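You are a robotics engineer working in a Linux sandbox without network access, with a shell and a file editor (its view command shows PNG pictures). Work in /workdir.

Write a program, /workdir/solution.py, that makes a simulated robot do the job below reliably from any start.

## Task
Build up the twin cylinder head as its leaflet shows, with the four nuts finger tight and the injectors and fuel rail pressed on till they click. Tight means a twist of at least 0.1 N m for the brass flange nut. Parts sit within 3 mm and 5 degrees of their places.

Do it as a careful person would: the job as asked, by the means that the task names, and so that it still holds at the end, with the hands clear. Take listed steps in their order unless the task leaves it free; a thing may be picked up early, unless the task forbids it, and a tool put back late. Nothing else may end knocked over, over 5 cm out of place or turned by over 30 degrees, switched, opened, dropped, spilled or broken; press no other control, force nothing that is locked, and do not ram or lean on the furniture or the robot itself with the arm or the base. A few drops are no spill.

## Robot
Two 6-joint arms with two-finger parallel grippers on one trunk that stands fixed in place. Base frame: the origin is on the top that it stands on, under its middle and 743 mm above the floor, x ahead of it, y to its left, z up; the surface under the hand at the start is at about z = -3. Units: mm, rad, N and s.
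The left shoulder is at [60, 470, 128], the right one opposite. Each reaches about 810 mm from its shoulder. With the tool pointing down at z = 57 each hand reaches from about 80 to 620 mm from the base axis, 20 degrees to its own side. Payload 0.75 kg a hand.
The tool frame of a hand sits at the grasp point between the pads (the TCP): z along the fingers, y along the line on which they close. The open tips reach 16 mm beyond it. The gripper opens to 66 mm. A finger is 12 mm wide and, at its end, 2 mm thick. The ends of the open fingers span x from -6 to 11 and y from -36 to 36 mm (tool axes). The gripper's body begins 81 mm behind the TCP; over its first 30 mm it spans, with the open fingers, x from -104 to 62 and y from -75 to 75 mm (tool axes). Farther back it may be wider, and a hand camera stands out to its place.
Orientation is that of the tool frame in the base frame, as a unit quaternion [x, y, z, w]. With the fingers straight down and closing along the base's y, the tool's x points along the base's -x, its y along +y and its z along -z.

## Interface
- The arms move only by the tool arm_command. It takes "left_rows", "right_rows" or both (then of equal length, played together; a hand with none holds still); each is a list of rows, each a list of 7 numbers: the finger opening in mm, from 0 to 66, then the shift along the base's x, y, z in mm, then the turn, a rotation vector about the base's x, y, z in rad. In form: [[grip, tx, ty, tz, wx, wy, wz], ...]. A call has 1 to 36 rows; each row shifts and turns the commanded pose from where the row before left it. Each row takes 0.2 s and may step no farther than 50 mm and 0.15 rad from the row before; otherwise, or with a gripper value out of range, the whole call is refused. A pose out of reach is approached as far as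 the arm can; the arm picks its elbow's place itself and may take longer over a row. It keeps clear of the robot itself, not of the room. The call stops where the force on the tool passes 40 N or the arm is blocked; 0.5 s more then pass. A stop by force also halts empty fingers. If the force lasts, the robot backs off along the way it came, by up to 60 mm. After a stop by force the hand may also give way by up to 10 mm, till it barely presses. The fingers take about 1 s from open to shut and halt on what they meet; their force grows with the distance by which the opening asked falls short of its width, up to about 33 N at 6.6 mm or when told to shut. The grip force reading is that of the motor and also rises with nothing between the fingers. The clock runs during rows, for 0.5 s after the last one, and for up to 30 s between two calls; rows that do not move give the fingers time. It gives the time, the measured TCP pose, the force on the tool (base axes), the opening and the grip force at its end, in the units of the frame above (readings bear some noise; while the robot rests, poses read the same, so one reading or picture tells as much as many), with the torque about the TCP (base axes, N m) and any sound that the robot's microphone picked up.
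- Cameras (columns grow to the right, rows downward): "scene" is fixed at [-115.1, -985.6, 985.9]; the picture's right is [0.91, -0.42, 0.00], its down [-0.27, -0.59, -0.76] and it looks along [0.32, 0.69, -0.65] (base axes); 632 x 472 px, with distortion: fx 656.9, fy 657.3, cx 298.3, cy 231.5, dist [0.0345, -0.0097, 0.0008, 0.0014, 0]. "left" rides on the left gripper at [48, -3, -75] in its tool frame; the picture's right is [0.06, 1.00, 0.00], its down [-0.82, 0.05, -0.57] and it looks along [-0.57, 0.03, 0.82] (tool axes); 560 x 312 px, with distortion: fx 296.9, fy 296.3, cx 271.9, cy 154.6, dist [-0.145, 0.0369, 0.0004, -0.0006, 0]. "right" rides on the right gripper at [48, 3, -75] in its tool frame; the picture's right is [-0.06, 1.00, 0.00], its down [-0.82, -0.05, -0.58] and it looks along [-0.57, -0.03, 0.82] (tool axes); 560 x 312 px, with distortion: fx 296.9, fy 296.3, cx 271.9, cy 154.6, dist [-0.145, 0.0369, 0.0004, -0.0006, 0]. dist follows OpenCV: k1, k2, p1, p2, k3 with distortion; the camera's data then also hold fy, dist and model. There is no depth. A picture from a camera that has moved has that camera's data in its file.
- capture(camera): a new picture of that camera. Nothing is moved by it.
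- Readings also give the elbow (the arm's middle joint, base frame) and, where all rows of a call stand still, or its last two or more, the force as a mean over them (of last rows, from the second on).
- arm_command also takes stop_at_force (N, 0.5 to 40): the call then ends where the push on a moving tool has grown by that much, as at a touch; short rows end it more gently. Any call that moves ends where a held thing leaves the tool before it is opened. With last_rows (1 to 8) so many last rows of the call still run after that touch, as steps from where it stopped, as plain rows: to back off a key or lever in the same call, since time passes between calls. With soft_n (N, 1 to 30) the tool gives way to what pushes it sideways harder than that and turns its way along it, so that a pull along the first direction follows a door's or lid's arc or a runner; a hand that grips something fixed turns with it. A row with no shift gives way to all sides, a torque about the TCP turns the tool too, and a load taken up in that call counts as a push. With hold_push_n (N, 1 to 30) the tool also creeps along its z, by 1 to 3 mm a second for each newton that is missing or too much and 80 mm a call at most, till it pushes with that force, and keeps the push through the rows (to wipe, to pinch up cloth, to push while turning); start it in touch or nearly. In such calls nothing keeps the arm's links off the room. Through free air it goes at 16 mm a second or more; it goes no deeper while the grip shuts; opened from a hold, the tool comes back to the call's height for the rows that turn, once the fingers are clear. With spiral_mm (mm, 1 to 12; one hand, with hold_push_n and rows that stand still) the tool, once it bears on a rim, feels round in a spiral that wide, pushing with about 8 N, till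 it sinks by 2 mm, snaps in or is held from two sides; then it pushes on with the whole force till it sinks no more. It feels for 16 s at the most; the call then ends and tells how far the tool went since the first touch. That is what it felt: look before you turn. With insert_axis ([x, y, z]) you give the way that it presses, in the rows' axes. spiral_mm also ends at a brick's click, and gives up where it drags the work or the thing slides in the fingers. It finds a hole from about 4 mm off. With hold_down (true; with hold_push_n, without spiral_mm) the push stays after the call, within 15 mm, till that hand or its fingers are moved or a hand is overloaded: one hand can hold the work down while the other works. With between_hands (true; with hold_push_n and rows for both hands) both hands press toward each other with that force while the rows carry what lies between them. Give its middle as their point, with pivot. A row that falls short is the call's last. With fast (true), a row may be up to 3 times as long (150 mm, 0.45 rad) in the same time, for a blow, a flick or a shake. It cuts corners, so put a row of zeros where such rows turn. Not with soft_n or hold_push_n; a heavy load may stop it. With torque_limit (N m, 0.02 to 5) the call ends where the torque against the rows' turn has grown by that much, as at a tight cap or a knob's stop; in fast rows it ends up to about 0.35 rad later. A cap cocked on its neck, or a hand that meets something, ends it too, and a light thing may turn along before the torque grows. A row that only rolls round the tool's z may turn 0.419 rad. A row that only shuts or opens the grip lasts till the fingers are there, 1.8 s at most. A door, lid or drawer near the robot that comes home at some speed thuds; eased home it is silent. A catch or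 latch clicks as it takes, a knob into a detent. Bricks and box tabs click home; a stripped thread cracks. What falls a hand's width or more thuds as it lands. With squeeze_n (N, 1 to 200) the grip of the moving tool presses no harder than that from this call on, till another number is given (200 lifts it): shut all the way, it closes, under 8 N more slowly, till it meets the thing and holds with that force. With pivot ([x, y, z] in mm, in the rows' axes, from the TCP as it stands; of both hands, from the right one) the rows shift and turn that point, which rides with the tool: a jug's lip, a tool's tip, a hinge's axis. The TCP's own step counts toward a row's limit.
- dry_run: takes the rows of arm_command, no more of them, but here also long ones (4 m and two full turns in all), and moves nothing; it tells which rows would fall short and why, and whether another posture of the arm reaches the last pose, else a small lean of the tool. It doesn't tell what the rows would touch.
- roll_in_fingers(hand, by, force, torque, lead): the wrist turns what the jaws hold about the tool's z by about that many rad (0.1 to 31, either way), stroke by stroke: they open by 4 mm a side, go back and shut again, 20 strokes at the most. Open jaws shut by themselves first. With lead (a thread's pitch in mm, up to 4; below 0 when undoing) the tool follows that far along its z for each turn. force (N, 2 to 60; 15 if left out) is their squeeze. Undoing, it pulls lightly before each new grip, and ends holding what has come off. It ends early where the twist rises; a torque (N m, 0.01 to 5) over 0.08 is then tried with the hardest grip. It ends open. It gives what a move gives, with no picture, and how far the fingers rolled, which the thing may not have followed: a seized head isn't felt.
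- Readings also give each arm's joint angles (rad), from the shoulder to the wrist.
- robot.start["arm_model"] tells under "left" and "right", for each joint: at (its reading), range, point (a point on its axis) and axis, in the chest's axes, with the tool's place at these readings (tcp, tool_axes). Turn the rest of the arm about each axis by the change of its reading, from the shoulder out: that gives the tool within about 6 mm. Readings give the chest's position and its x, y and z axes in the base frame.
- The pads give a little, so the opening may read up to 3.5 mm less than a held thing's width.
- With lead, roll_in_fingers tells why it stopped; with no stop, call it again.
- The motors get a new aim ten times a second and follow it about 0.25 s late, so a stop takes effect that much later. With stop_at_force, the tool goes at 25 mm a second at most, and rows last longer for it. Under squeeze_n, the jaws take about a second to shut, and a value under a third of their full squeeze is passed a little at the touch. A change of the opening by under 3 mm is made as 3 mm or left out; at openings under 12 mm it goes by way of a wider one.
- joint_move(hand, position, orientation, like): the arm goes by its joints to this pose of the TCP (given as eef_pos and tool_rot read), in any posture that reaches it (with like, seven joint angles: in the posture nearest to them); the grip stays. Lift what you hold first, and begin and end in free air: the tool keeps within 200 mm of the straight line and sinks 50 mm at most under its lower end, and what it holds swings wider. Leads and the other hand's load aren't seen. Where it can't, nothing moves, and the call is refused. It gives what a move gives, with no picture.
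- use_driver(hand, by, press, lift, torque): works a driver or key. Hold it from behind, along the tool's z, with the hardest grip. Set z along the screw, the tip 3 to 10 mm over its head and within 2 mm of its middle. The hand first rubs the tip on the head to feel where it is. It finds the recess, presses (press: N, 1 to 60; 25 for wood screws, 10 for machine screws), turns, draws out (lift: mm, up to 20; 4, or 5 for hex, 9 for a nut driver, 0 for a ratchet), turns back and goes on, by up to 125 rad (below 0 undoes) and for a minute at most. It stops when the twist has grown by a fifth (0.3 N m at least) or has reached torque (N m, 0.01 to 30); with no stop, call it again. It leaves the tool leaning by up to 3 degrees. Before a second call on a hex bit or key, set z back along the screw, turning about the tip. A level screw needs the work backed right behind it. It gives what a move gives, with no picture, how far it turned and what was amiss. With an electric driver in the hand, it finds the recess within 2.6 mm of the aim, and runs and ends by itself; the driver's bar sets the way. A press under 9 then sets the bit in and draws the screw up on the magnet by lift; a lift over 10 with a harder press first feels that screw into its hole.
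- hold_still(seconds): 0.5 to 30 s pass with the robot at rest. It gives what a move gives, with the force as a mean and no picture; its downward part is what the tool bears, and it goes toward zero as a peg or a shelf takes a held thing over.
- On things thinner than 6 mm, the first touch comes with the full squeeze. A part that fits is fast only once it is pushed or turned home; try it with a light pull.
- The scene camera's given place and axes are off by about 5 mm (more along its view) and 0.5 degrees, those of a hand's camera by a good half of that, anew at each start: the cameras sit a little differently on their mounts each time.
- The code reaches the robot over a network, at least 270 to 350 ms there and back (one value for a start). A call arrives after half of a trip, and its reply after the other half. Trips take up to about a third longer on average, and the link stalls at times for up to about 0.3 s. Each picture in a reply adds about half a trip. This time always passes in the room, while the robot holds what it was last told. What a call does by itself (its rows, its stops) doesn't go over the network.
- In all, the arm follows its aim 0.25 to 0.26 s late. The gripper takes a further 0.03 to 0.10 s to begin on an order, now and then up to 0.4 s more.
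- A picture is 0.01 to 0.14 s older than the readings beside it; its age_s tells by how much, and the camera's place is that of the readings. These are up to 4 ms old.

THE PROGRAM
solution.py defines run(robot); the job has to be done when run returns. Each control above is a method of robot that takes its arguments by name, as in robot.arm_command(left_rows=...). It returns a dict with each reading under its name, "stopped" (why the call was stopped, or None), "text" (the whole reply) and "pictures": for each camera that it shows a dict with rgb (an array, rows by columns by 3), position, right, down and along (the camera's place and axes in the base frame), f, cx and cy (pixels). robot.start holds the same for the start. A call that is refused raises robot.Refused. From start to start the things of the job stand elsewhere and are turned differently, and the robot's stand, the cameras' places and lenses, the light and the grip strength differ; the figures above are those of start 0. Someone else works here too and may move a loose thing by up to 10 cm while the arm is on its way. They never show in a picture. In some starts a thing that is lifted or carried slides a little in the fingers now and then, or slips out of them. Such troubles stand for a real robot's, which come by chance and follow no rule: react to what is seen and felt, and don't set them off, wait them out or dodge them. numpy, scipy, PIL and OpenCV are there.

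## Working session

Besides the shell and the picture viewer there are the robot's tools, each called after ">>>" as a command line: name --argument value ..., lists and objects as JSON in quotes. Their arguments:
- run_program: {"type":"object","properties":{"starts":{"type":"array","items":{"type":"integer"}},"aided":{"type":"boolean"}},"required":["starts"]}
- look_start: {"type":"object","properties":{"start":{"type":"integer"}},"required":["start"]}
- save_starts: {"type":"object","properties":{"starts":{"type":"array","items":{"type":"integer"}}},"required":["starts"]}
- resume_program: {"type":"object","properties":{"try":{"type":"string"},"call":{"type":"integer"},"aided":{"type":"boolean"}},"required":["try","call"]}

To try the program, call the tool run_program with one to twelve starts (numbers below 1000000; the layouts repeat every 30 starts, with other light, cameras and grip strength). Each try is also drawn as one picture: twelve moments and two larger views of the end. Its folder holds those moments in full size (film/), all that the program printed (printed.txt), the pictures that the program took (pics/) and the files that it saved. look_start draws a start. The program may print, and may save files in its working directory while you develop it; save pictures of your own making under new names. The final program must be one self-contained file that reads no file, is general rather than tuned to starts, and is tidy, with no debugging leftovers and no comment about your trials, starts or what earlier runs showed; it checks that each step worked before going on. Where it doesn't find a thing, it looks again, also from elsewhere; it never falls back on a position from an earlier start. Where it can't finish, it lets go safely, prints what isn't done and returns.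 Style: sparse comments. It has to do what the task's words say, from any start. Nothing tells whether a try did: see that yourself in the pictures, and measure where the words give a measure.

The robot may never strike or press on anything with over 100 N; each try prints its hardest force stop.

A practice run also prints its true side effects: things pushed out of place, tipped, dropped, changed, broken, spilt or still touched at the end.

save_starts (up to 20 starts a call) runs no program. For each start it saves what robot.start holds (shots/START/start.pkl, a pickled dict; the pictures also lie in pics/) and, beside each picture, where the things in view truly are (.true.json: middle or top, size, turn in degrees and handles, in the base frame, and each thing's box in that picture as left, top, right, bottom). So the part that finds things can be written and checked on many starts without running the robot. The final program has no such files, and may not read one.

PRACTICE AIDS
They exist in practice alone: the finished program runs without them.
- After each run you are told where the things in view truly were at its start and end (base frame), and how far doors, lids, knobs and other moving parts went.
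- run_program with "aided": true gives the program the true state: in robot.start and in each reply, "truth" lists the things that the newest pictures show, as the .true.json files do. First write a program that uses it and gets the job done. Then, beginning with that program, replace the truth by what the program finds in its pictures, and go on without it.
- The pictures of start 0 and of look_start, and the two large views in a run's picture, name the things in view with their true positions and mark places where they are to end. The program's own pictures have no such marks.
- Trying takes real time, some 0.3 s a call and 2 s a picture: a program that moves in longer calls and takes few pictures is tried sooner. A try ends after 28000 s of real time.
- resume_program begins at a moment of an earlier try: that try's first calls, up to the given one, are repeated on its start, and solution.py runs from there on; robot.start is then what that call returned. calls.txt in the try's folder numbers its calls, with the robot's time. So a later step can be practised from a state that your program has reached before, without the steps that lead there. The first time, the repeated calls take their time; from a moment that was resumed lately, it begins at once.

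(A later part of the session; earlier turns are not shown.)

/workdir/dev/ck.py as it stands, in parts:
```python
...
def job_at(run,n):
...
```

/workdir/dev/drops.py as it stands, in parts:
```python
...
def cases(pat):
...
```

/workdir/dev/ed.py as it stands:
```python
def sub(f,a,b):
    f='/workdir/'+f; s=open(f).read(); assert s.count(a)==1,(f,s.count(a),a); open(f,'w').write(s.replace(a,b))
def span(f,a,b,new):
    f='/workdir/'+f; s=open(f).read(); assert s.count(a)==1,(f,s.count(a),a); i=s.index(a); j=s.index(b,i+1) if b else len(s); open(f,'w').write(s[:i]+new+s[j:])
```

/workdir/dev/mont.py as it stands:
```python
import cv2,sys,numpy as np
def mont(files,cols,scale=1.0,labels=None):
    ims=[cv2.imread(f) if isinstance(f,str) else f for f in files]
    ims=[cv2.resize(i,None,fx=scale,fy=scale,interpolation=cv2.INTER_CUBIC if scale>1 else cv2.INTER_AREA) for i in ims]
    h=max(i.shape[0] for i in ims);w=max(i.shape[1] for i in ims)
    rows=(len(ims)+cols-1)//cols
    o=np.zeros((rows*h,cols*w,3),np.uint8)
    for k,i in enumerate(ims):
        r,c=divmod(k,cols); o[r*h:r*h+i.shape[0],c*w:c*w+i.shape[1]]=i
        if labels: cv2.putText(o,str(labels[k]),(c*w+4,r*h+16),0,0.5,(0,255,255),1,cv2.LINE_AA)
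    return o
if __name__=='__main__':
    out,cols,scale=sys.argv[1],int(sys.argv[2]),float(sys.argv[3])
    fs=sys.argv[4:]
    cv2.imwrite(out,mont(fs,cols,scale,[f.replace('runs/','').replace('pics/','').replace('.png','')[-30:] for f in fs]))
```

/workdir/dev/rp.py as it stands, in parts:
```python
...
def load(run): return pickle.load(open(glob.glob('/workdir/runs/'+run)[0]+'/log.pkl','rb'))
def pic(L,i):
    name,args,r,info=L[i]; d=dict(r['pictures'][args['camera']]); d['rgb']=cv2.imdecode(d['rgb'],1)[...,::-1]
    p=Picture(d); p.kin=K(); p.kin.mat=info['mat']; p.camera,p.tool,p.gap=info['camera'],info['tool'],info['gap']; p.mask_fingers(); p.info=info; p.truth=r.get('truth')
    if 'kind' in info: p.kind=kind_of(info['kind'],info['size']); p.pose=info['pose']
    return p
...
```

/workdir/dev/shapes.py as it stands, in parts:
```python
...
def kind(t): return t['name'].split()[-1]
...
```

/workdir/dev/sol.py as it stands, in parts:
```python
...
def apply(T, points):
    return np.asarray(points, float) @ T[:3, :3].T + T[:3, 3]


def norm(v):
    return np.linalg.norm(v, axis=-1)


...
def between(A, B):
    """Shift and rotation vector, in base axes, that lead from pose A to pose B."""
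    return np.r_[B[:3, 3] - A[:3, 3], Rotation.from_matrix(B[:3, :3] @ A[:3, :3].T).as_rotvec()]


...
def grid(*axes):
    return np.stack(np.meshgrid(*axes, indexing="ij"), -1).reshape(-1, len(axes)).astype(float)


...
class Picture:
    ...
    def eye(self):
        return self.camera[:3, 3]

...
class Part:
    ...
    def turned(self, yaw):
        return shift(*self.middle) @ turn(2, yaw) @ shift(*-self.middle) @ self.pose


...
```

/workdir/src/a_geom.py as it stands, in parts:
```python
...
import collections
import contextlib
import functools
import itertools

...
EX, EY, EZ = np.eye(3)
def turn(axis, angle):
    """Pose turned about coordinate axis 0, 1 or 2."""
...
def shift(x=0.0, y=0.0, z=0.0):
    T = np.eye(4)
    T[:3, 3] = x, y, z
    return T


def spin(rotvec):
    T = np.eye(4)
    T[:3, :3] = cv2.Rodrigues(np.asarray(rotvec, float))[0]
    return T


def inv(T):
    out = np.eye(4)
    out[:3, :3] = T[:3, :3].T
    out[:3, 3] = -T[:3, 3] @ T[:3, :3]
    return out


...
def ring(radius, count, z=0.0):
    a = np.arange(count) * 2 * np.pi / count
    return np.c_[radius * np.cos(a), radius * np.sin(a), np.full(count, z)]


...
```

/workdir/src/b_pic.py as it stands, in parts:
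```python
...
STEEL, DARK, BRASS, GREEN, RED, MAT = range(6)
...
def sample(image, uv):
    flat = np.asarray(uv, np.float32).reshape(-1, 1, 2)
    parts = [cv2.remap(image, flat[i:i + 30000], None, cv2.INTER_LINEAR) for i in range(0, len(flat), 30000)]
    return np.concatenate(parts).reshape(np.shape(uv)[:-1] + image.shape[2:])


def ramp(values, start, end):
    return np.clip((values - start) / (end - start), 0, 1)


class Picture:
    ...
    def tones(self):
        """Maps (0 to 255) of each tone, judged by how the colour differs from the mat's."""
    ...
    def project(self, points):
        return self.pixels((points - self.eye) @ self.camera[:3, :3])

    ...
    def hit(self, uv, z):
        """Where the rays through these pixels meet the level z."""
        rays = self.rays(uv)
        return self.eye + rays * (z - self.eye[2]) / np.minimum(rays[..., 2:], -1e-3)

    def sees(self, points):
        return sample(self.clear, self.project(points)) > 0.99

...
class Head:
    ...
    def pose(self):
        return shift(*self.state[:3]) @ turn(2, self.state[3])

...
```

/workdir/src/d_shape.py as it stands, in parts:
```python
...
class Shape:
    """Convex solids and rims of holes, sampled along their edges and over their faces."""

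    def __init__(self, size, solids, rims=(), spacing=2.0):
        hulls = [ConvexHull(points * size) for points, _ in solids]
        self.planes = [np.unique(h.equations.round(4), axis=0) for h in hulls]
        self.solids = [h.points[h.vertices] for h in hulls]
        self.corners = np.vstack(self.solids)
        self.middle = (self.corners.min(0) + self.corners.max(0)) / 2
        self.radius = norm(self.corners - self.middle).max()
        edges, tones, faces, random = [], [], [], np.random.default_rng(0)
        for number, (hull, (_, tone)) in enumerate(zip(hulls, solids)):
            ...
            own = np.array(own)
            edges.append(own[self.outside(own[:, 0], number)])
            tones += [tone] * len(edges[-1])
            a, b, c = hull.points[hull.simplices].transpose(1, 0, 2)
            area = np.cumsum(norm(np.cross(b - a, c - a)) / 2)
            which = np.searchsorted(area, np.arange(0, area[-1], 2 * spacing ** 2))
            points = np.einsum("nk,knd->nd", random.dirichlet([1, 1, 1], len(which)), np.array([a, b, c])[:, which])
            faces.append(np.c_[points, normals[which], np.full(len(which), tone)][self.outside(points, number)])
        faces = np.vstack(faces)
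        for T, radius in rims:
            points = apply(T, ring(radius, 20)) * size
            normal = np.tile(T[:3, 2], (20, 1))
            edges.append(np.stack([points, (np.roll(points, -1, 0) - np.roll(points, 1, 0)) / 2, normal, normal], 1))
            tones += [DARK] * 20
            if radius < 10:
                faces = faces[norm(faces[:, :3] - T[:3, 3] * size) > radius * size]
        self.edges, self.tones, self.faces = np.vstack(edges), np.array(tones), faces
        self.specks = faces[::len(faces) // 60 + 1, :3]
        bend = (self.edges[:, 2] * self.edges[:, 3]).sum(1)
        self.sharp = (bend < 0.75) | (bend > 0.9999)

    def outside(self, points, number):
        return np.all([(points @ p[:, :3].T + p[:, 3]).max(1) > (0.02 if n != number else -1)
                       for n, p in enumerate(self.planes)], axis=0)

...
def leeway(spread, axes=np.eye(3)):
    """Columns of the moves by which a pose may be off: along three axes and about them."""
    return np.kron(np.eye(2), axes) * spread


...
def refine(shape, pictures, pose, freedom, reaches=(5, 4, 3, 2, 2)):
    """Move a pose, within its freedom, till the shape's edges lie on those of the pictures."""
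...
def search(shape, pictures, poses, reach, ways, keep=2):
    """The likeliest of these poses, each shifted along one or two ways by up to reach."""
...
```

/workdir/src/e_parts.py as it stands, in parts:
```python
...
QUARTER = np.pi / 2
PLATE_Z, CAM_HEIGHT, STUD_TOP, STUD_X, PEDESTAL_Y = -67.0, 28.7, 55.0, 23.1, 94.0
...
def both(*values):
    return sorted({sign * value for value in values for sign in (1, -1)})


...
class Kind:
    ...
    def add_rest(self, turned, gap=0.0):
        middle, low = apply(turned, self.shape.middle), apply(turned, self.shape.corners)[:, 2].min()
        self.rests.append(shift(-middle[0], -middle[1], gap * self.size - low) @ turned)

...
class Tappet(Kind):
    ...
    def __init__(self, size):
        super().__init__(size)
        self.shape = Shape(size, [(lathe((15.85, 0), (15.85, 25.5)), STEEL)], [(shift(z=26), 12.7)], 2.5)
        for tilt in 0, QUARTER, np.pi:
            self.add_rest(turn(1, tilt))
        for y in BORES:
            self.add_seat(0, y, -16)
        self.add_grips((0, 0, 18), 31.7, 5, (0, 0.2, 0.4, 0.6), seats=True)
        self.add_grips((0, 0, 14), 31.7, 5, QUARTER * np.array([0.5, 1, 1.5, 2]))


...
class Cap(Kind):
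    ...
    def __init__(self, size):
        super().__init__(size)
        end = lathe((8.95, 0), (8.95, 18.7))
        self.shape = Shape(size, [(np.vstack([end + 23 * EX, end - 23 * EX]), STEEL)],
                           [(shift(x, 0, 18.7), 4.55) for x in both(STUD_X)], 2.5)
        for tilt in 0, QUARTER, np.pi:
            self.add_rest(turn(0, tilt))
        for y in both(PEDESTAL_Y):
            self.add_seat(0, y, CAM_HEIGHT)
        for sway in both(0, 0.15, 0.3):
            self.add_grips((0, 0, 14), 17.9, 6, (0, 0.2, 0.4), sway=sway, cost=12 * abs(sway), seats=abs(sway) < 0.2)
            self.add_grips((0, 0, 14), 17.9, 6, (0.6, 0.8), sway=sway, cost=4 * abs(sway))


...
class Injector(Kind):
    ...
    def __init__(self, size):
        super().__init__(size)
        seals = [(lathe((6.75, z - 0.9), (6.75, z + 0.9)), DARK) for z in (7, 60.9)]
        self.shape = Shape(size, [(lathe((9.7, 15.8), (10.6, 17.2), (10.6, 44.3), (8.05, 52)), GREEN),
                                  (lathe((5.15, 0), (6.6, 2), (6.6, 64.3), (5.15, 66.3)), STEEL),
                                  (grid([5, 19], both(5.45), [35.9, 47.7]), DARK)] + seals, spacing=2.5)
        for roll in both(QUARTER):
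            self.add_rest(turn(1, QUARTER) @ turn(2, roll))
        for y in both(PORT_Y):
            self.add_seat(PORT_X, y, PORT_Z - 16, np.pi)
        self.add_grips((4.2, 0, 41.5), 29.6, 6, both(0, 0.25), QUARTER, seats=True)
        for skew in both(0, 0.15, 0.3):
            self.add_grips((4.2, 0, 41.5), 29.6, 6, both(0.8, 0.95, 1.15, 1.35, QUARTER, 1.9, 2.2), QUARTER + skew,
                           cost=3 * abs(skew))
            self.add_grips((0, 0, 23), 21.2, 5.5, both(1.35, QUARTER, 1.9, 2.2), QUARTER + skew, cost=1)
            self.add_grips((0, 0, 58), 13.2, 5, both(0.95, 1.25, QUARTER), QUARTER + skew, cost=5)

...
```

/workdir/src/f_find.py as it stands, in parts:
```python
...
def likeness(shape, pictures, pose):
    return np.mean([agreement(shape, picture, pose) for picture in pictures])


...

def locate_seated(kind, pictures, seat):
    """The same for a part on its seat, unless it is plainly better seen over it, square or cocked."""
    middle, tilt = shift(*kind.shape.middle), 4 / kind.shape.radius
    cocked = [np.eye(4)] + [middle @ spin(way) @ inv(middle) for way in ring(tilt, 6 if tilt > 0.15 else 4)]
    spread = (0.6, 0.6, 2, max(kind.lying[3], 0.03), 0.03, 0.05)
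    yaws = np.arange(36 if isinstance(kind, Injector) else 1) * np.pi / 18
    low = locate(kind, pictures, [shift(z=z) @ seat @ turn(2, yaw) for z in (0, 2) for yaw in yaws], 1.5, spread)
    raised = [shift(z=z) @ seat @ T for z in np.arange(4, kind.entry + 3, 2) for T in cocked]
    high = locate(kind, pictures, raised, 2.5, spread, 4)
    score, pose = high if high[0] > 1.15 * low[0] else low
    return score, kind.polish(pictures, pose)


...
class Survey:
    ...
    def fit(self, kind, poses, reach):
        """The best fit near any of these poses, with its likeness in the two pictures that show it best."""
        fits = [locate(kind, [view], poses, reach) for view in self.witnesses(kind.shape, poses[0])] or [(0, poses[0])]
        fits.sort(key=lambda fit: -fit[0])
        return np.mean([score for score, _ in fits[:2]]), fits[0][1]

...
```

```bash
cd /workdir && sed -n 1,150p src/b_pic.py
```

```text
# ---------------------------------------------------------------- pictures

STEEL, DARK, BRASS, GREEN, RED, MAT = range(6)
WAYS = 8


def camera_pose(data):
    T = shift(*data["position"])
    T[:3, :3] = Rotation.from_matrix(np.array([data["right"], data["down"], data["along"]]).T).as_matrix()
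    return T


def finger_sections(gap):
    """Corners of one finger (on the +y side) in sections from its tip to its root."""
    sections = [(TIP_Z, -2.5, 8.5, 0.0, 1.0), (-20, -13, 19, 1.5, 13), (-48, -23, 27, 3, 22),
                (-58, -26, 33, 4, 25), (-68, -28, 35, 5, 25), (-80, -25, 25, 5, 25)]
    return np.array([grid([x0, x1], [gap / 2 + y0, gap / 2 + y1], [z]) for z, x0, x1, y0, y1 in sections])


def sample(image, uv):
    flat = np.asarray(uv, np.float32).reshape(-1, 1, 2)
    parts = [cv2.remap(image, flat[i:i + 30000], None, cv2.INTER_LINEAR) for i in range(0, len(flat), 30000)]
    return np.concatenate(parts).reshape(np.shape(uv)[:-1] + image.shape[2:])


def ramp(values, start, end):
    return np.clip((values - start) / (end - start), 0, 1)


class Picture:
    def __init__(self, data, kin=None, gap=OPEN):
        self.rgb = np.asarray(data["rgb"], np.uint8)
        self.focal = np.array([data["f"], data.get("fy", data["f"])])
        self.centre = np.array([data["cx"], data["cy"]])
        self.dist = np.array(data.get("dist", np.zeros(5)), float)
        self.kin, self.gap = kin, gap
        self.camera, self.tool = camera_pose(data), None
        self.marks = []
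        self.clear = np.ones(self.rgb.shape[:2], np.uint8)
        if kin:
            self.q = kin.read_joints(self.camera @ inv(kin.mount))
            self.slack = np.zeros(6)
            self.update()
            self.mask_fingers()

    def update(self):
        self.tool, self.camera = self.kin.true_poses(self.q + self.slack)

    def mask_fingers(self):
        self.clear[:] = 0
        self.clear[1:-1, 1:-1] = 1
        corners = finger_sections(self.gap)[:5]
        fine = np.concatenate([np.linspace(a, b, 4) for a, b in zip(corners, corners[1:])])
        for side in (1, -1):
            uv = self.project(apply(self.tool, fine * [1, side, 1]))
            for a, b in zip(uv, uv[1:]):
                cv2.fillConvexPoly(self.clear, cv2.convexHull(np.vstack([a, b]).round().astype(np.int32)), 0)
        self.clear = cv2.erode(self.clear, np.ones((3, 3)))

    @property
    @functools.lru_cache(4)
    def smooth(self):
        return cv2.GaussianBlur(self.rgb.astype(np.float32), (0, 0), 0.7)

    @property
    @functools.lru_cache(2)
    def grey(self):
        return self.smooth.mean(2)

    @property
    @functools.lru_cache(64)
    def tones(self):
        """Maps (0 to 255) of each tone, judged by how the colour differs from the mat's."""
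        r, g, b = np.log((self.smooth + 10) / (self.kin.mat + 10)).transpose(2, 0, 1)
        warm, cold = cv2.blur(r - g, (3, 3)), cv2.blur(b - g, (3, 3))
        even = cv2.morphologyEx(cv2.blur(g, (2, 2)), cv2.MORPH_GRADIENT, np.ones((3, 3))) < 0.2
        mat = even & (abs(warm + 0.05) < 0.17) & (abs(cold) < 0.1) & (warm + cold < 0.17) & (abs(g + 0.25) < 0.65)
        maps = [ramp(r, 0.15, 0.45) * ramp(b - g, -0.15, 0) * ramp(r - g, 0.6, 0.45) * ramp(r - g, -0.15, -0.05),
                ramp(g, 0, -0.4) * ramp(r - g, 0.6, 0.45),
                ramp(r - b, 0.15, 0.35) * ramp(b - g, -0.02, -0.12) * ramp(r - g, 0.75, 0.6) * ramp(r - g, -0.05, 0.05),
                ramp(g - np.maximum(r, b) - 0.2 * ramp(g, -0.2, -0.5), 0.05, 0.2),
                ramp(r - g, 0.35, 0.6),
                cv2.morphologyEx(mat * self.clear, cv2.MORPH_OPEN, np.ones((7, 7)))]
        return (255 * np.array(maps)).astype(np.uint8) * self.clear

    @property
    def eye(self):
        return self.camera[:3, 3]

    def pixels(self, local):
        x = local[..., :2] / np.maximum(local[..., 2:], 1e-3)
        r2 = np.minimum((x * x).sum(-1, keepdims=True), 2.5)
        k1, k2, p1, p2, k3 = self.dist
        skew = np.array([p2, p1])
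        x = np.clip(x, -9, 9)
        x = x * (1 + r2 * (k1 + r2 * (k2 + r2 * k3)) + 2 * (x @ skew)[..., None]) + r2 * skew
        return x * self.focal + self.centre

    def project(self, points):
        return self.pixels((points - self.eye) @ self.camera[:3, :3])

    def rays(self, uv):
        x = ((np.asarray(uv, float) - self.centre) / self.focal).reshape(-1, 1, 2)
        x = cv2.undistortPointsIter(x, np.eye(3), self.dist, None, None, (cv2.TERM_CRITERIA_COUNT, 12, 0))[:, 0]
        return (np.c_[x, np.ones(len(x))] @ self.camera[:3, :3].T).reshape(np.shape(uv)[:-1] + (3,))

    def hit(self, uv, z):
        """Where the rays through these pixels meet the level z."""
        rays = self.rays(uv)
        return self.eye + rays * (z - self.eye[2]) / np.minimum(rays[..., 2:], -1e-3)

    def sees(self, points):
        return sample(self.clear, self.project(points)) > 0.99

    def dark_spots(self):
        """Pixel outlines of the round dark spots on light ground."""
        ground = cv2.morphologyEx(self.grey, cv2.MORPH_CLOSE, cv2.getStructuringElement(cv2.MORPH_ELLIPSE, (31, 31)))
        dark = ((self.grey < 0.62 * ground) & (ground > 50)).astype(np.uint8)
        spots = []
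        for outline in cv2.findContours(dark, cv2.RETR_LIST, cv2.CHAIN_APPROX_NONE)[0]:
            area = cv2.contourArea(outline)
            if len(outline) >= 8 and 6 < area < 900:
                _, (a, b), _ = cv2.fitEllipse(outline)
                if area > 0.85 * np.pi * a * b / 4 and b < 3 * a:
                    spots.append(outline[:, 0].astype(float))
        return spots

    def hole_centre(self, T, radius, start=None):
        """Exact pixel of a dark disc's middle that should lie at pose T, or None if it isn't wholly seen."""
        middle = self.project(T[:3, 3])
        circle = ring(1, 24)
        spokes = self.project(apply(T, circle * radius)) - middle
        if norm(spokes).min() < 1.8:
            return None
        uv = middle if start is None else start
        reach = np.linspace(0.45, 1.55, 34)
        basis = circle + EZ
        for _ in range(4):
            at = uv + spokes[:, None] * reach[:, None]
            values = sample(self.grey, at)
            rise = np.maximum(np.gradient(values, axis=1), 0) ** 3 + 1e-9
            edge = rise @ reach / rise.sum(1)
            fit = np.linalg.lstsq(basis, edge, rcond=None)[0]
            uv = uv + fit[0] * (spokes[0] - spokes[12]) / 2 + fit[1] * (spokes[6] - spokes[18]) / 2
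        whole = sample(self.clear, at).min() > 0.99 and np.all(values[:, 0] < 0.8 * values[:, -1])
        return uv if whole and np.std(edge - basis @ fit) < 0.05 and abs(fit[2] - 1) < 0.17 else None


@functools.lru_cache(6)
def evidence(picture, slack):
```

```bash
cd /workdir && sed -n 150,166p src/b_pic.py; cat > dev/nov.py <<'EOF'
import sys; sys.path.insert(0,'/workdir/dev')
from ck import *
from drops import cases,lost
def novelty(p,old,level,parts):
    h,w=p.clear.shape
    uv=old.project(p.hit(grid(np.arange(h),np.arange(w))[:,::-1],level)).reshape(h,w,2)
    now,then=np.log(p.smooth+20),np.log(sample(old.smooth,uv)+20)
    seen=cv2.erode(p.clear*sample(old.clear,uv),np.ones((5,5)))
    now-=np.median((now-then)[seen>0],0)
    k=np.ones((5,5))
    change=np.maximum(now-cv2.dilate(then,k),cv2.erode(then,k)-now).max(2)
    for part in parts:
        for solid in part.kind.shape.solids:
            pts=apply(part.pose,solid)
            if p.sees(pts).any(): cv2.fillConvexPoly(seen,cv2.convexHull(p.project(pts).astype(np.int32)),0)
    return ramp(change,0.06,0.2)*cv2.erode(seen*(p.tones[MAT]==0),np.ones((5,5)))
def pics_of(c,j):
    P=[pic(c['pics'],i) for i in c['pics']]; P=[p for p in P if p.tool[2,3]>250]
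    for p in P: p.old=min(j.survey.pictures,key=lambda o:norm(o.camera[:3]*[100,100,100,1]-p.camera[:3]*[100,100,100,1]).sum()); p.kin=p.old.kin
    return P
if __name__=='__main__':
    ims=[];names=[]
    for c in cases('041')+cases('036_start138'):
        if f"{c['run'][-3:]}:{c['n']}" in sys.argv[1:]:
            j=job_at(c['run'],c['n0'])
            for p in pics_of(c,j)[:3]:
                n=novelty(p,p.old,j.head.bench+20,j.parts); im=(255*(p.rgb[...,::-1]/255)**.7); im=im*(1-n[...,None]*.7)+n[...,None]*.7*np.array([255,0,255])
                ims.append(cv2.resize(im.astype(np.uint8),None,fx=.85,fy=.85)); names.append(f"{c['n']} {between(p.camera,p.old.camera)[:3].round()}")
    cv2.imwrite('/workdir/v/a.jpg',mont(ims,3,1,names))
EOF
python3 dev/nov.py 153:235 153:1179 159:454 158:454
```

```text
def evidence(picture, slack):
    """Maps (0 to 255) of edges by their direction, then of the tones."""
    if slack > 1:
        maps = evidence(picture, 1).copy()
        for layer in maps[:WAYS]:
            layer[:] = cv2.blur(cv2.dilate(layer, np.ones((2 * slack - 1,) * 2)), (3, 3)) * picture.clear
        return maps
    level = cv2.blur(picture.grey, (7, 7))[..., None] + 40
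    gx, gy = (cv2.Sobel(picture.smooth, -1, i, 1 - i) / 8 / level for i in (1, 0))
    xx, xy, yy = (cv2.transform(a * b, np.ones((1, 3))) for a, b in ((gx, gx), (gx, gy), (gy, gy)))
    strength = np.sqrt(xx + yy) + 1e-6
    crest = ramp(strength / cv2.dilate(strength, np.ones((3, 3))), 0.35, 0.8) * ramp(strength, 0.02, 0.12)
    cos, sin = (xx - yy) / strength ** 2, 2 * xy / strength ** 2
    maps = [crest * ramp(float(c) * cos + float(s) * sin, 0.3, 0.8) for c, s, _ in ring(1, WAYS)]
    return np.concatenate([(255 * np.array(maps)).astype(np.uint8) * picture.clear, picture.tones])
```

View /workdir/v/a.jpg

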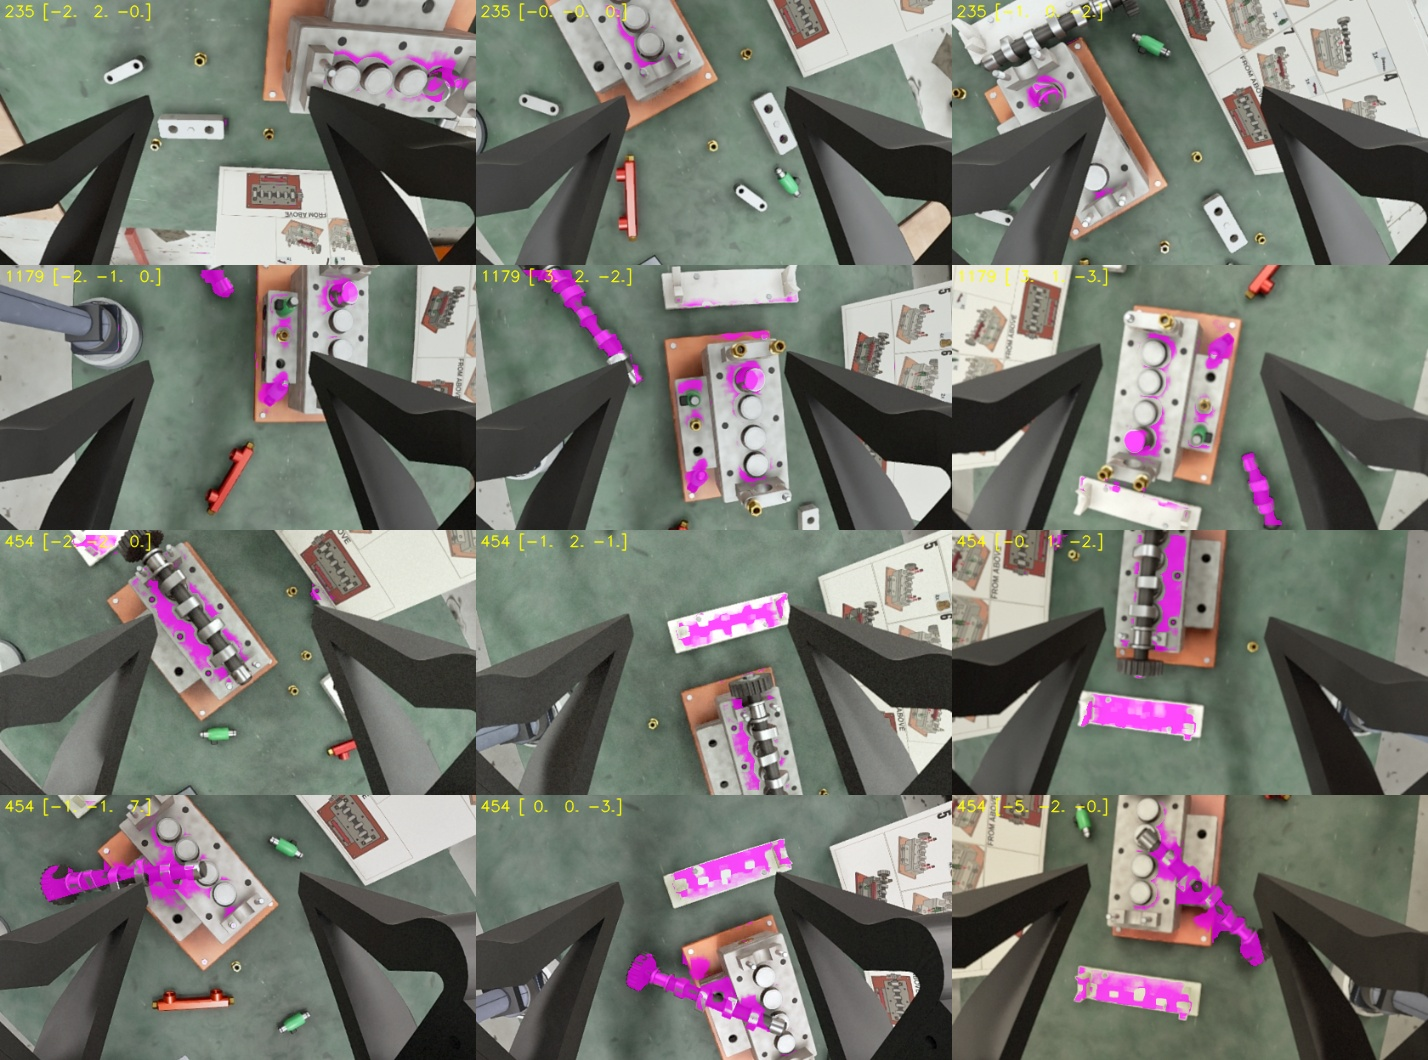

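```bash
cd /workdir && grep -h " spot \| grasp " runs/041_start154/dev.txt | grep "tilt 1[0-9][0-9]\|tilt 9[0-9]" | sed 's/ t=[0-9]* r=[0-9]*//; s/truth-mine.*tilt//' | awk '{printf "%s %s %s t%s; ", $1,$2,$3,$(NF-2)}' | cut -c1-1500; echo; grep -h " spot " runs/041_start158/dev.txt | grep "tilt 70\|tilt 90" | sed 's/ t=[0-9]* r=[0-9]*//; s/truth-mine.*tilt//' | awk '{printf "%s %s t%s; ", $1,$3,$(NF-2)}' | cut -c1-400
```

```text
[280] spot 0.49 t165; [282] spot 0.51 t165; [286] grasp 0.25 t164; [331] spot 0.32 t90; [448] spot 0.32 t180; [450] spot 0.24 t180; [459] grasp 0.20 t180; [564] spot 0.38 t141; [566] spot 0.49 t141; [568] spot 0.49 t141; [570] spot 0.53 t141; [576] grasp 0.48 t142; [588] spot 0.50 t153; [590] spot 0.52 t153; [597] grasp 0.50 t153; [642] spot 0.50 t109; [644] spot 0.55 t109; [650] grasp 0.62 t109; [670] spot 0.51 t157; [672] spot 0.54 t157; [678] grasp 0.57 t154; [690] spot 0.52 t171; [692] spot 0.57 t171; [694] spot 0.56 t171; [701] grasp 0.46 t170; [713] spot 0.52 t153; [715] spot 0.53 t153; [721] grasp 0.46 t151; [763] spot 0.26 t139; [766] spot 0.23 t139; [768] spot 0.25 t139; [779] spot 0.35 t148; [781] spot 0.27 t149; [783] spot 0.27 t149; [790] grasp 0.20 t152; [813] spot 0.43 t146; [815] spot 0.39 t146; [817] spot 0.56 t146; [827] grasp 0.54 t147; [1113] spot 0.31 t92; [1115] spot 0.33 t92; [1117] spot 0.40 t92; [1127] spot 0.33 t92; [1129] spot 0.30 t92; [1131] spot 0.36 t92; [1133] spot 0.29 t92; [1143] spot 0.29 t92; [1145] spot 0.30 t92; [1156] spot 0.28 t92; [1158] spot 0.32 t92; [1160] spot 0.28 t92; [1178] spot 0.35 t95; [1180] spot 0.63 t95; [1182] spot 0.57 t95; [1184] spot 0.55 t95; [1194] spot 0.56 t95; [1196] spot 0.59 t95; [1206] spot 0.58 t95; [1208] spot 0.58 t95; [1218] spot 0.56 t90; [1220] spot 0.56 t90; [1226] grasp 0.39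 t90; [1296] spot 0.62 t90; [1298] spot 0.64 t90; [1304] grasp 0.42 t90; [1371] spot 0.26 t96; [1373] spot 0.38 t96; [1375] spot 0.2

[490] 0.40 t90; [643] 0.61 t90; [645] 0.69 t90; [671] 0.51 t90; [673] 0.54 t90; [723] 0.22 t70; [725] 0.37 t70; [727] 0.21 t70; [729] 0.20 t70; [731] 0.34 t70; [733] 0.20 t70; [735] 0.22 t70; [737] 0.38 t70; [739] 0.37 t70; [741] 0.36 t70; [743] 0.22 t70; [745] 0.44 t70; [747] 0.22 t70; [749] 0.40 t70; [751] 0.38 t70; [753] 0.35 t70; [765] 0.23 t70; [767] 0.27 t70; [769] 0.27 t70; [771] 0.27 t70; 
```

```bash
cd /workdir && cat > dev/raw.py <<'EOF'
# crops without overlay: raw.py cols size RUN calls...
import sys; sys.path.insert(0,'/workdir/dev')
from rp import *
cols,size=int(sys.argv[1]),int(sys.argv[2]); ims,names=[],[]
for a in sys.argv[3:]:
    if '_' in a: L=load(a); continue
    if ':' in a:
        n,xyz=a.split(':'); p=pic(L,int(n)); v=np.array(xyz.split(','),float); pts=v[:3]+v[3]*np.vstack([np.eye(3),-np.eye(3)])
    else: p=pic(L,int(a)); pts=apply(p.pose,p.kind.shape.corners)
    uv=p.project(pts); lo=np.clip(uv.min(0)-12,0,[550,300]).astype(int); hi=np.clip(uv.max(0)+12,lo+8,[560,312]).astype(int)
    sc=size/max(hi-lo); im=cv2.resize(np.ascontiguousarray(p.rgb[lo[1]:hi[1],lo[0]:hi[0],::-1]),None,fx=sc,fy=sc,interpolation=cv2.INTER_CUBIC); ims.append((255*(im/255)**.8).astype(np.uint8)); names.append(a.split(':')[0])
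cv2.imwrite('/workdir/v/a.jpg',mont(ims,cols,1,names))
EOF
python3 dev/raw.py 5 270 041_start154 280 282 448 450 508 331 1180 1208 890:223,152,8,35 920:118,2,8,35 041_start158 490 725 737 041_start159 1163:241,-154,12,70 041_start157 456:196,177,0,10
```

```text
Traceback (most recent call last):
  File "/workdir/dev/raw.py", line 8, in <module>
    n,xyz=a.split(':'); p=pic(L,int(n)); v=np.array(xyz.split(','),float); pts=v[:3]+v[3]*np.vstack([np.eye(3),-np.eye(3)])
                          ~~~^^^^^^^^^^
  File "/workdir/dev/rp.py", line 14, in pic
    name,args,r,info=L[i]; d=dict(r['pictures'][args['camera']]); d['rgb']=cv2.imdecode(d['rgb'],1)[...,::-1]
                                                ~~~~^^^^^^^^^^
KeyError: 'camera'
```

View /workdir/v/a.jpg

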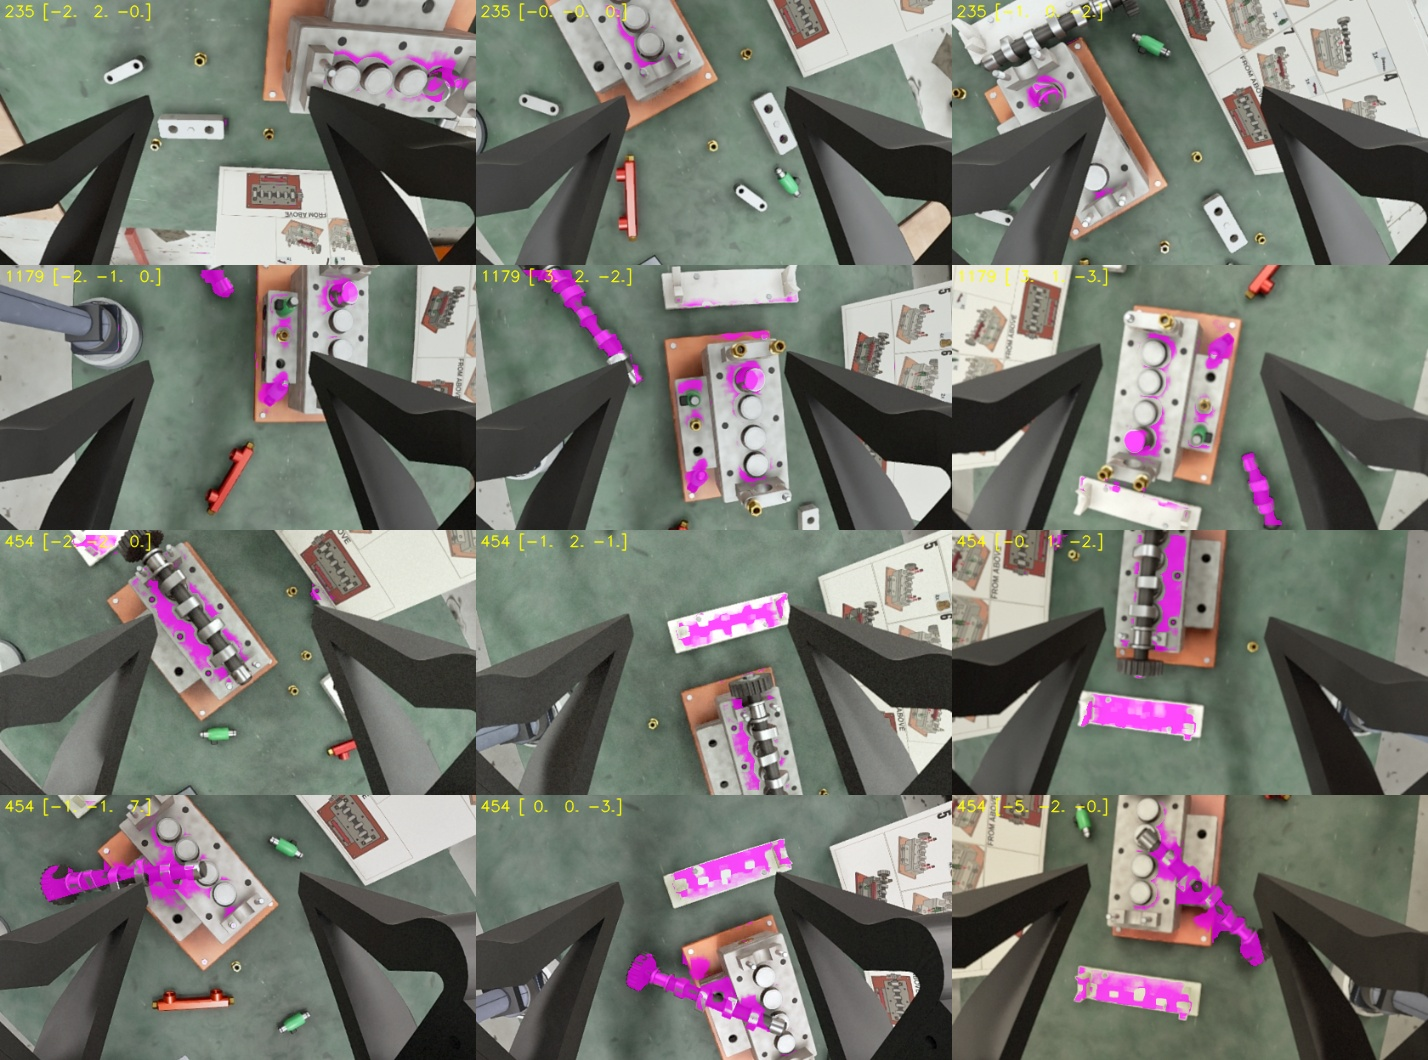

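```bash
cd /workdir && python3 - <<'EOF'
import sys; sys.path.insert(0,'dev')
from ed import *
sub('dev/raw.py',"p=pic(L,int(n)); v=np.array(xyz.split(','),float); pts=v[:3]+v[3]*np.vstack([np.eye(3),-np.eye(3)])",
"v=np.array(xyz.split(','),float); pts=v[:3]+v[3]*np.vstack([np.eye(3),-np.eye(3)]); p=max([pic(L,i) for i in range(int(n)-8,int(n)+2) if L[i][0]=='capture'],key=lambda p:p.sees(pts).sum()-norm(p.eye-v[:3])/500)")
EOF
python3 dev/raw.py 5 240 041_start154 280 282 448 450 508 331 1180 1208 890:223,152,8,35 920:118,2,8,35 041_start158 490 725 737 041_start159 1163:241,-154,12,70 041_start157 456:196,177,0,10 && echo ok
```

```text
ok
```

View /workdir/v/a.jpg

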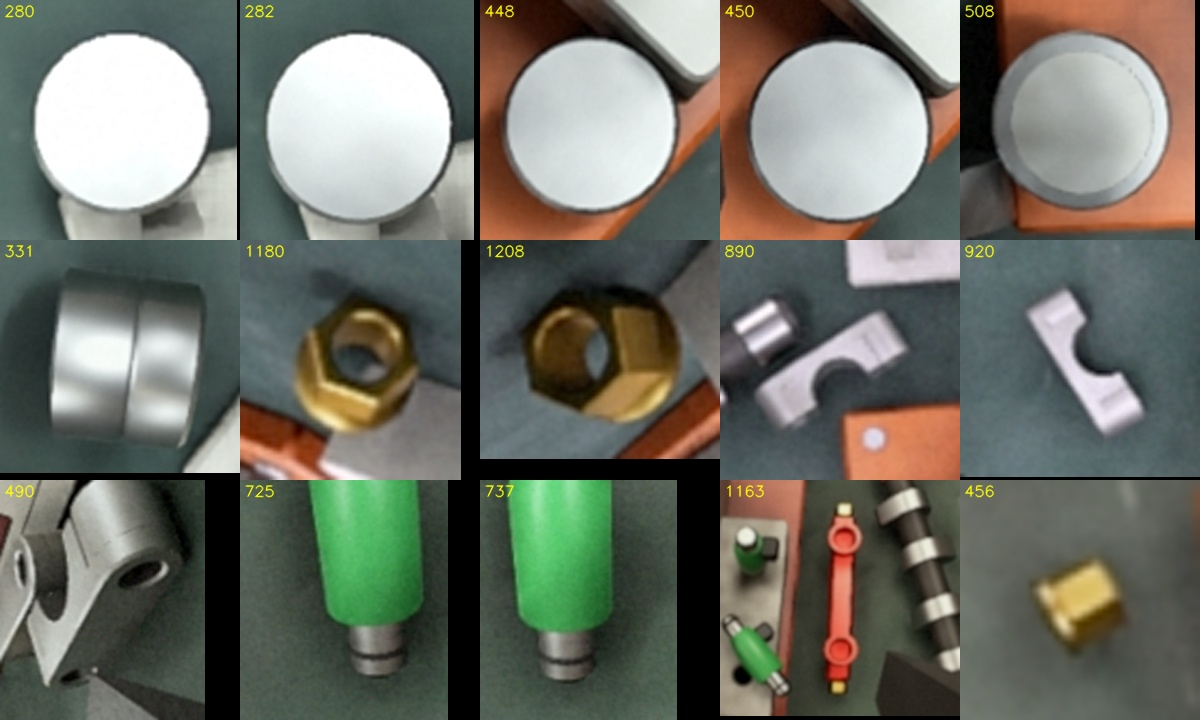

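```bash
cd /workdir && head -20 src/a_geom.py && cp -r src /tmp/src_040 && cat > /tmp/p.py <<'EOF'
import sys; sys.path.insert(0,'dev')
from ed import *
sub('src/a_geom.py','import contextlib\n','import contextlib\nimport copy\n')
f='src/b_pic.py'
sub(f,'''        self.clear = np.ones(self.rgb.shape[:2], np.uint8)
''','''        self.clear, self.heeded = np.ones(self.rgb.shape[:2], np.uint8), 1
''')
sub(f,'''                ramp(r - g, 0.35, 0.6),
                cv2.morphologyEx(mat * self.clear, cv2.MORPH_OPEN, np.ones((7, 7)))]
        return (255 * np.array(maps)).astype(np.uint8) * self.clear
''','''                ramp(r - g, 0.35, 0.6), self.clear]
        mat = cv2.morphologyEx(mat * self.clear, cv2.MORPH_OPEN, np.ones((7, 7)))
        return (255 * np.r_[np.array(maps) * self.heeded, [mat]]).astype(np.uint8) * self.clear
''')
sub(f,"STEEL, DARK, BRASS, GREEN, RED, MAT = range(6)","STEEL, DARK, BRASS, GREEN, RED, ANY, MAT = range(7)")
sub(f,'''    def dark_spots(self):''','''    def changes(self, earlier, level, known):
        """A copy that heeds only what has changed since an earlier picture from here, other than these solids."""
        height, width = self.clear.shape
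        uv = earlier.project(self.hit(np.dstack(np.meshgrid(range(width), range(height))), level))
        now, then, near = np.log(self.smooth + 20), np.log(sample(earlier.smooth, uv) + 20), np.ones((5, 5))
        changed = np.maximum(now - cv2.dilate(then, near), cv2.erode(then, near) - now).max(2) > 0.15
        changed = changed * cv2.erode(self.clear * sample(earlier.clear, uv) * (self.tones[MAT] == 0), near)
        unknown = np.ones_like(self.clear)
        for solid in known:
            if self.sees(solid).any():
                cv2.fillConvexPoly(unknown, cv2.convexHull(self.project(solid).astype(np.int32)), 0)
        picture = copy.copy(self)
        picture.heeded = cv2.dilate(changed * cv2.erode(unknown, near, iterations=2), np.ones((7, 7)))
        return picture

    def dark_spots(self):''')
sub(f,'''* ramp(strength, 0.02, 0.12)
''','''* ramp(strength, 0.02, 0.12)
    crest *= picture.heeded
''')
f='src/d_shape.py'
span(f,'''        faces = np.vstack(faces)
''','''        self.specks''','''        edges, tones, faces = np.vstack(edges), np.array(tones), np.vstack(faces)
        for T, radius in holes:
            faces = faces[norm(faces[:, :3] - T[:3, 3] * size) > radius * size]
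            kept = norm(edges[:, 0] - T[:3, 3] * size) > radius * size
            edges, tones = edges[kept], tones[kept]
        for T, radius in [*holes, *rings]:
            points, normal = apply(T, ring(radius, 20)) * size, np.tile(T[:3, 2], (20, 1))
            rim = np.stack([points, (np.roll(points, -1, 0) - np.roll(points, 1, 0)) / 2, normal, normal], 1)
            rim = rim[~self.outside(points - normal)]
            edges, tones = np.vstack([edges, rim]), np.r_[tones, [DARK] * len(rim)]
        self.edges, self.tones, self.faces = edges, tones, faces
''')
sub(f,"def __init__(self, size, solids, rims=(), spacing=2.0):","def __init__(self, size, solids, holes=(), spacing=2.0, rings=()):")
sub(f,'"""Convex solids and rims of holes, sampled','"""Convex solids, with holes and rings on them, sampled')
sub(f,"def outside(self, points, number):","def outside(self, points, number=None):")
f='src/e_parts.py'
sub(f,"STEEL)], [(shift(z=26), 12.7)], 2.5)","STEEL)], spacing=2.5, rings=[(shift(z=26), 12.7)])")
sub(f,'''        self.shape = Shape(size, [(np.vstack([end + 23 * EX, end - 23 * EX]), STEEL)],
                           [(shift(x, 0, 18.7), 4.55) for x in both(STUD_X)], 2.5)
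''','''        holes = [(shift(x, 0, 18.7), 4.55) for x in both(STUD_X)]
        holes += [(turn(0, side) @ shift(z=8.95), 12.3) for side in both(QUARTER)]
        self.shape = Shape(size, [(np.vstack([end + 23 * EX, end - 23 * EX]), STEEL)], holes, 2.5)
''')
sub(f,'''            self.add_rest(turn(1, QUARTER) @ turn(2, roll))
''','''            self.add_rest(turn(1, QUARTER) @ turn(2, roll))
        self.add_rest(turn(1, 1.22))
''')
f='src/f_find.py'
sub(f,'''def locate_seated(''','''def locate_tumbled(kind, pictures, point, reach):
    """The same near a point, however the part is turned."""
    shape, middle, random = kind.shape, shift(*kind.shape.middle), np.random.default_rng(0)
    levers = np.array([norm(np.delete(shape.corners - shape.middle, axis, 1)).max() for axis in range(3)])
    turns = Rotation.random(int(30 * shape.radius), random).as_rotvec()
    poses = [shift(*point) @ inv(middle)]
    for keep, spread in (24, 6), (12, 3), (6, 0):
        poses += [pose @ middle @ spin(way) @ inv(middle) for pose in poses for way in turns]
        poses = search(shape, pictures, poses, reach * keep / 24, np.eye(3), keep)
        turns = random.normal(0, spread / levers, (16, 3))
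    for _ in range(2):
        poses = [refine(shape, pictures, pose, leeway(np.r_[3, 3, 3, 3 / levers], pose[:3, :3])) for pose in poses]
    return max(((likeness(shape, pictures, pose), pose) for pose in poses), key=lambda fit: fit[0])


def locate_seated(''')
EOF
python3 /tmp/p.py; cat dev/ed.py; sed -n 34,52p src/d_shape.py; grep -n "MAT" src/*.py
```

```text
"""Builds up the twin cylinder head: tappets, camshaft, caps, nuts, injectors and fuel rail."""
import collections
import contextlib
import functools
import itertools

import cv2
import numpy as np
from scipy.spatial import ConvexHull
from scipy.spatial.transform import Rotation

# ---------------------------------------------------------------- geometry

EX, EY, EZ = np.eye(3)


def turn(axis, angle):
    """Pose turned about coordinate axis 0, 1 or 2."""
    T = np.eye(4)
    i, j = (axis + 1) % 3, (axis + 2) % 3
def sub(f,a,b):
    f='/workdir/'+f; s=open(f).read(); assert s.count(a)==1,(f,s.count(a),a); open(f,'w').write(s.replace(a,b))
def span(f,a,b,new):
    f='/workdir/'+f; s=open(f).read(); assert s.count(a)==1,(f,s.count(a),a); i=s.index(a); j=s.index(b,i+1) if b else len(s); open(f,'w').write(s[:i]+new+s[j:])
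            points = np.einsum("nk,knd->nd", random.dirichlet([1, 1, 1], len(which)), np.array([a, b, c])[:, which])
            faces.append(np.c_[points, normals[which], np.full(len(which), tone)][self.outside(points, number)])
        edges, tones, faces = np.vstack(edges), np.array(tones), np.vstack(faces)
        for T, radius in holes:
            faces = faces[norm(faces[:, :3] - T[:3, 3] * size) > radius * size]
            kept = norm(edges[:, 0] - T[:3, 3] * size) > radius * size
            edges, tones = edges[kept], tones[kept]
        for T, radius in [*holes, *rings]:
            points, normal = apply(T, ring(radius, 20)) * size, np.tile(T[:3, 2], (20, 1))
            rim = np.stack([points, (np.roll(points, -1, 0) - np.roll(points, 1, 0)) / 2, normal, normal], 1)
            rim = rim[~self.outside(points - normal)]
            edges, tones = np.vstack([edges, rim]), np.r_[tones, [DARK] * len(rim)]
        self.edges, self.tones, self.faces = edges, tones, faces
        self.specks = faces[::len(faces) // 60 + 1, :3]
        bend = (self.edges[:, 2] * self.edges[:, 3]).sum(1)
        self.sharp = (bend < 0.75) | (bend > 0.9999)

    def outside(self, points, number=None):
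        return np.all([(points @ p[:, :3].T + p[:, 3]).max(1) > (0.02 if n != number else -1)
src/b_pic.py:3:STEEL, DARK, BRASS, GREEN, RED, ANY, MAT = range(7)
src/b_pic.py:121:        changed = changed * cv2.erode(self.clear * sample(earlier.clear, uv) * (self.tones[MAT] == 0), near)
src/f_find.py:118:        self.bare = (mosaic(pictures, MAT, head.bench) > 0.3).astype(np.uint8)
src/g_room.py:76:                mat = sample(picture.tones[MAT], picture.project(np.c_[behind, np.full(len(behind), self.bench)]))
```

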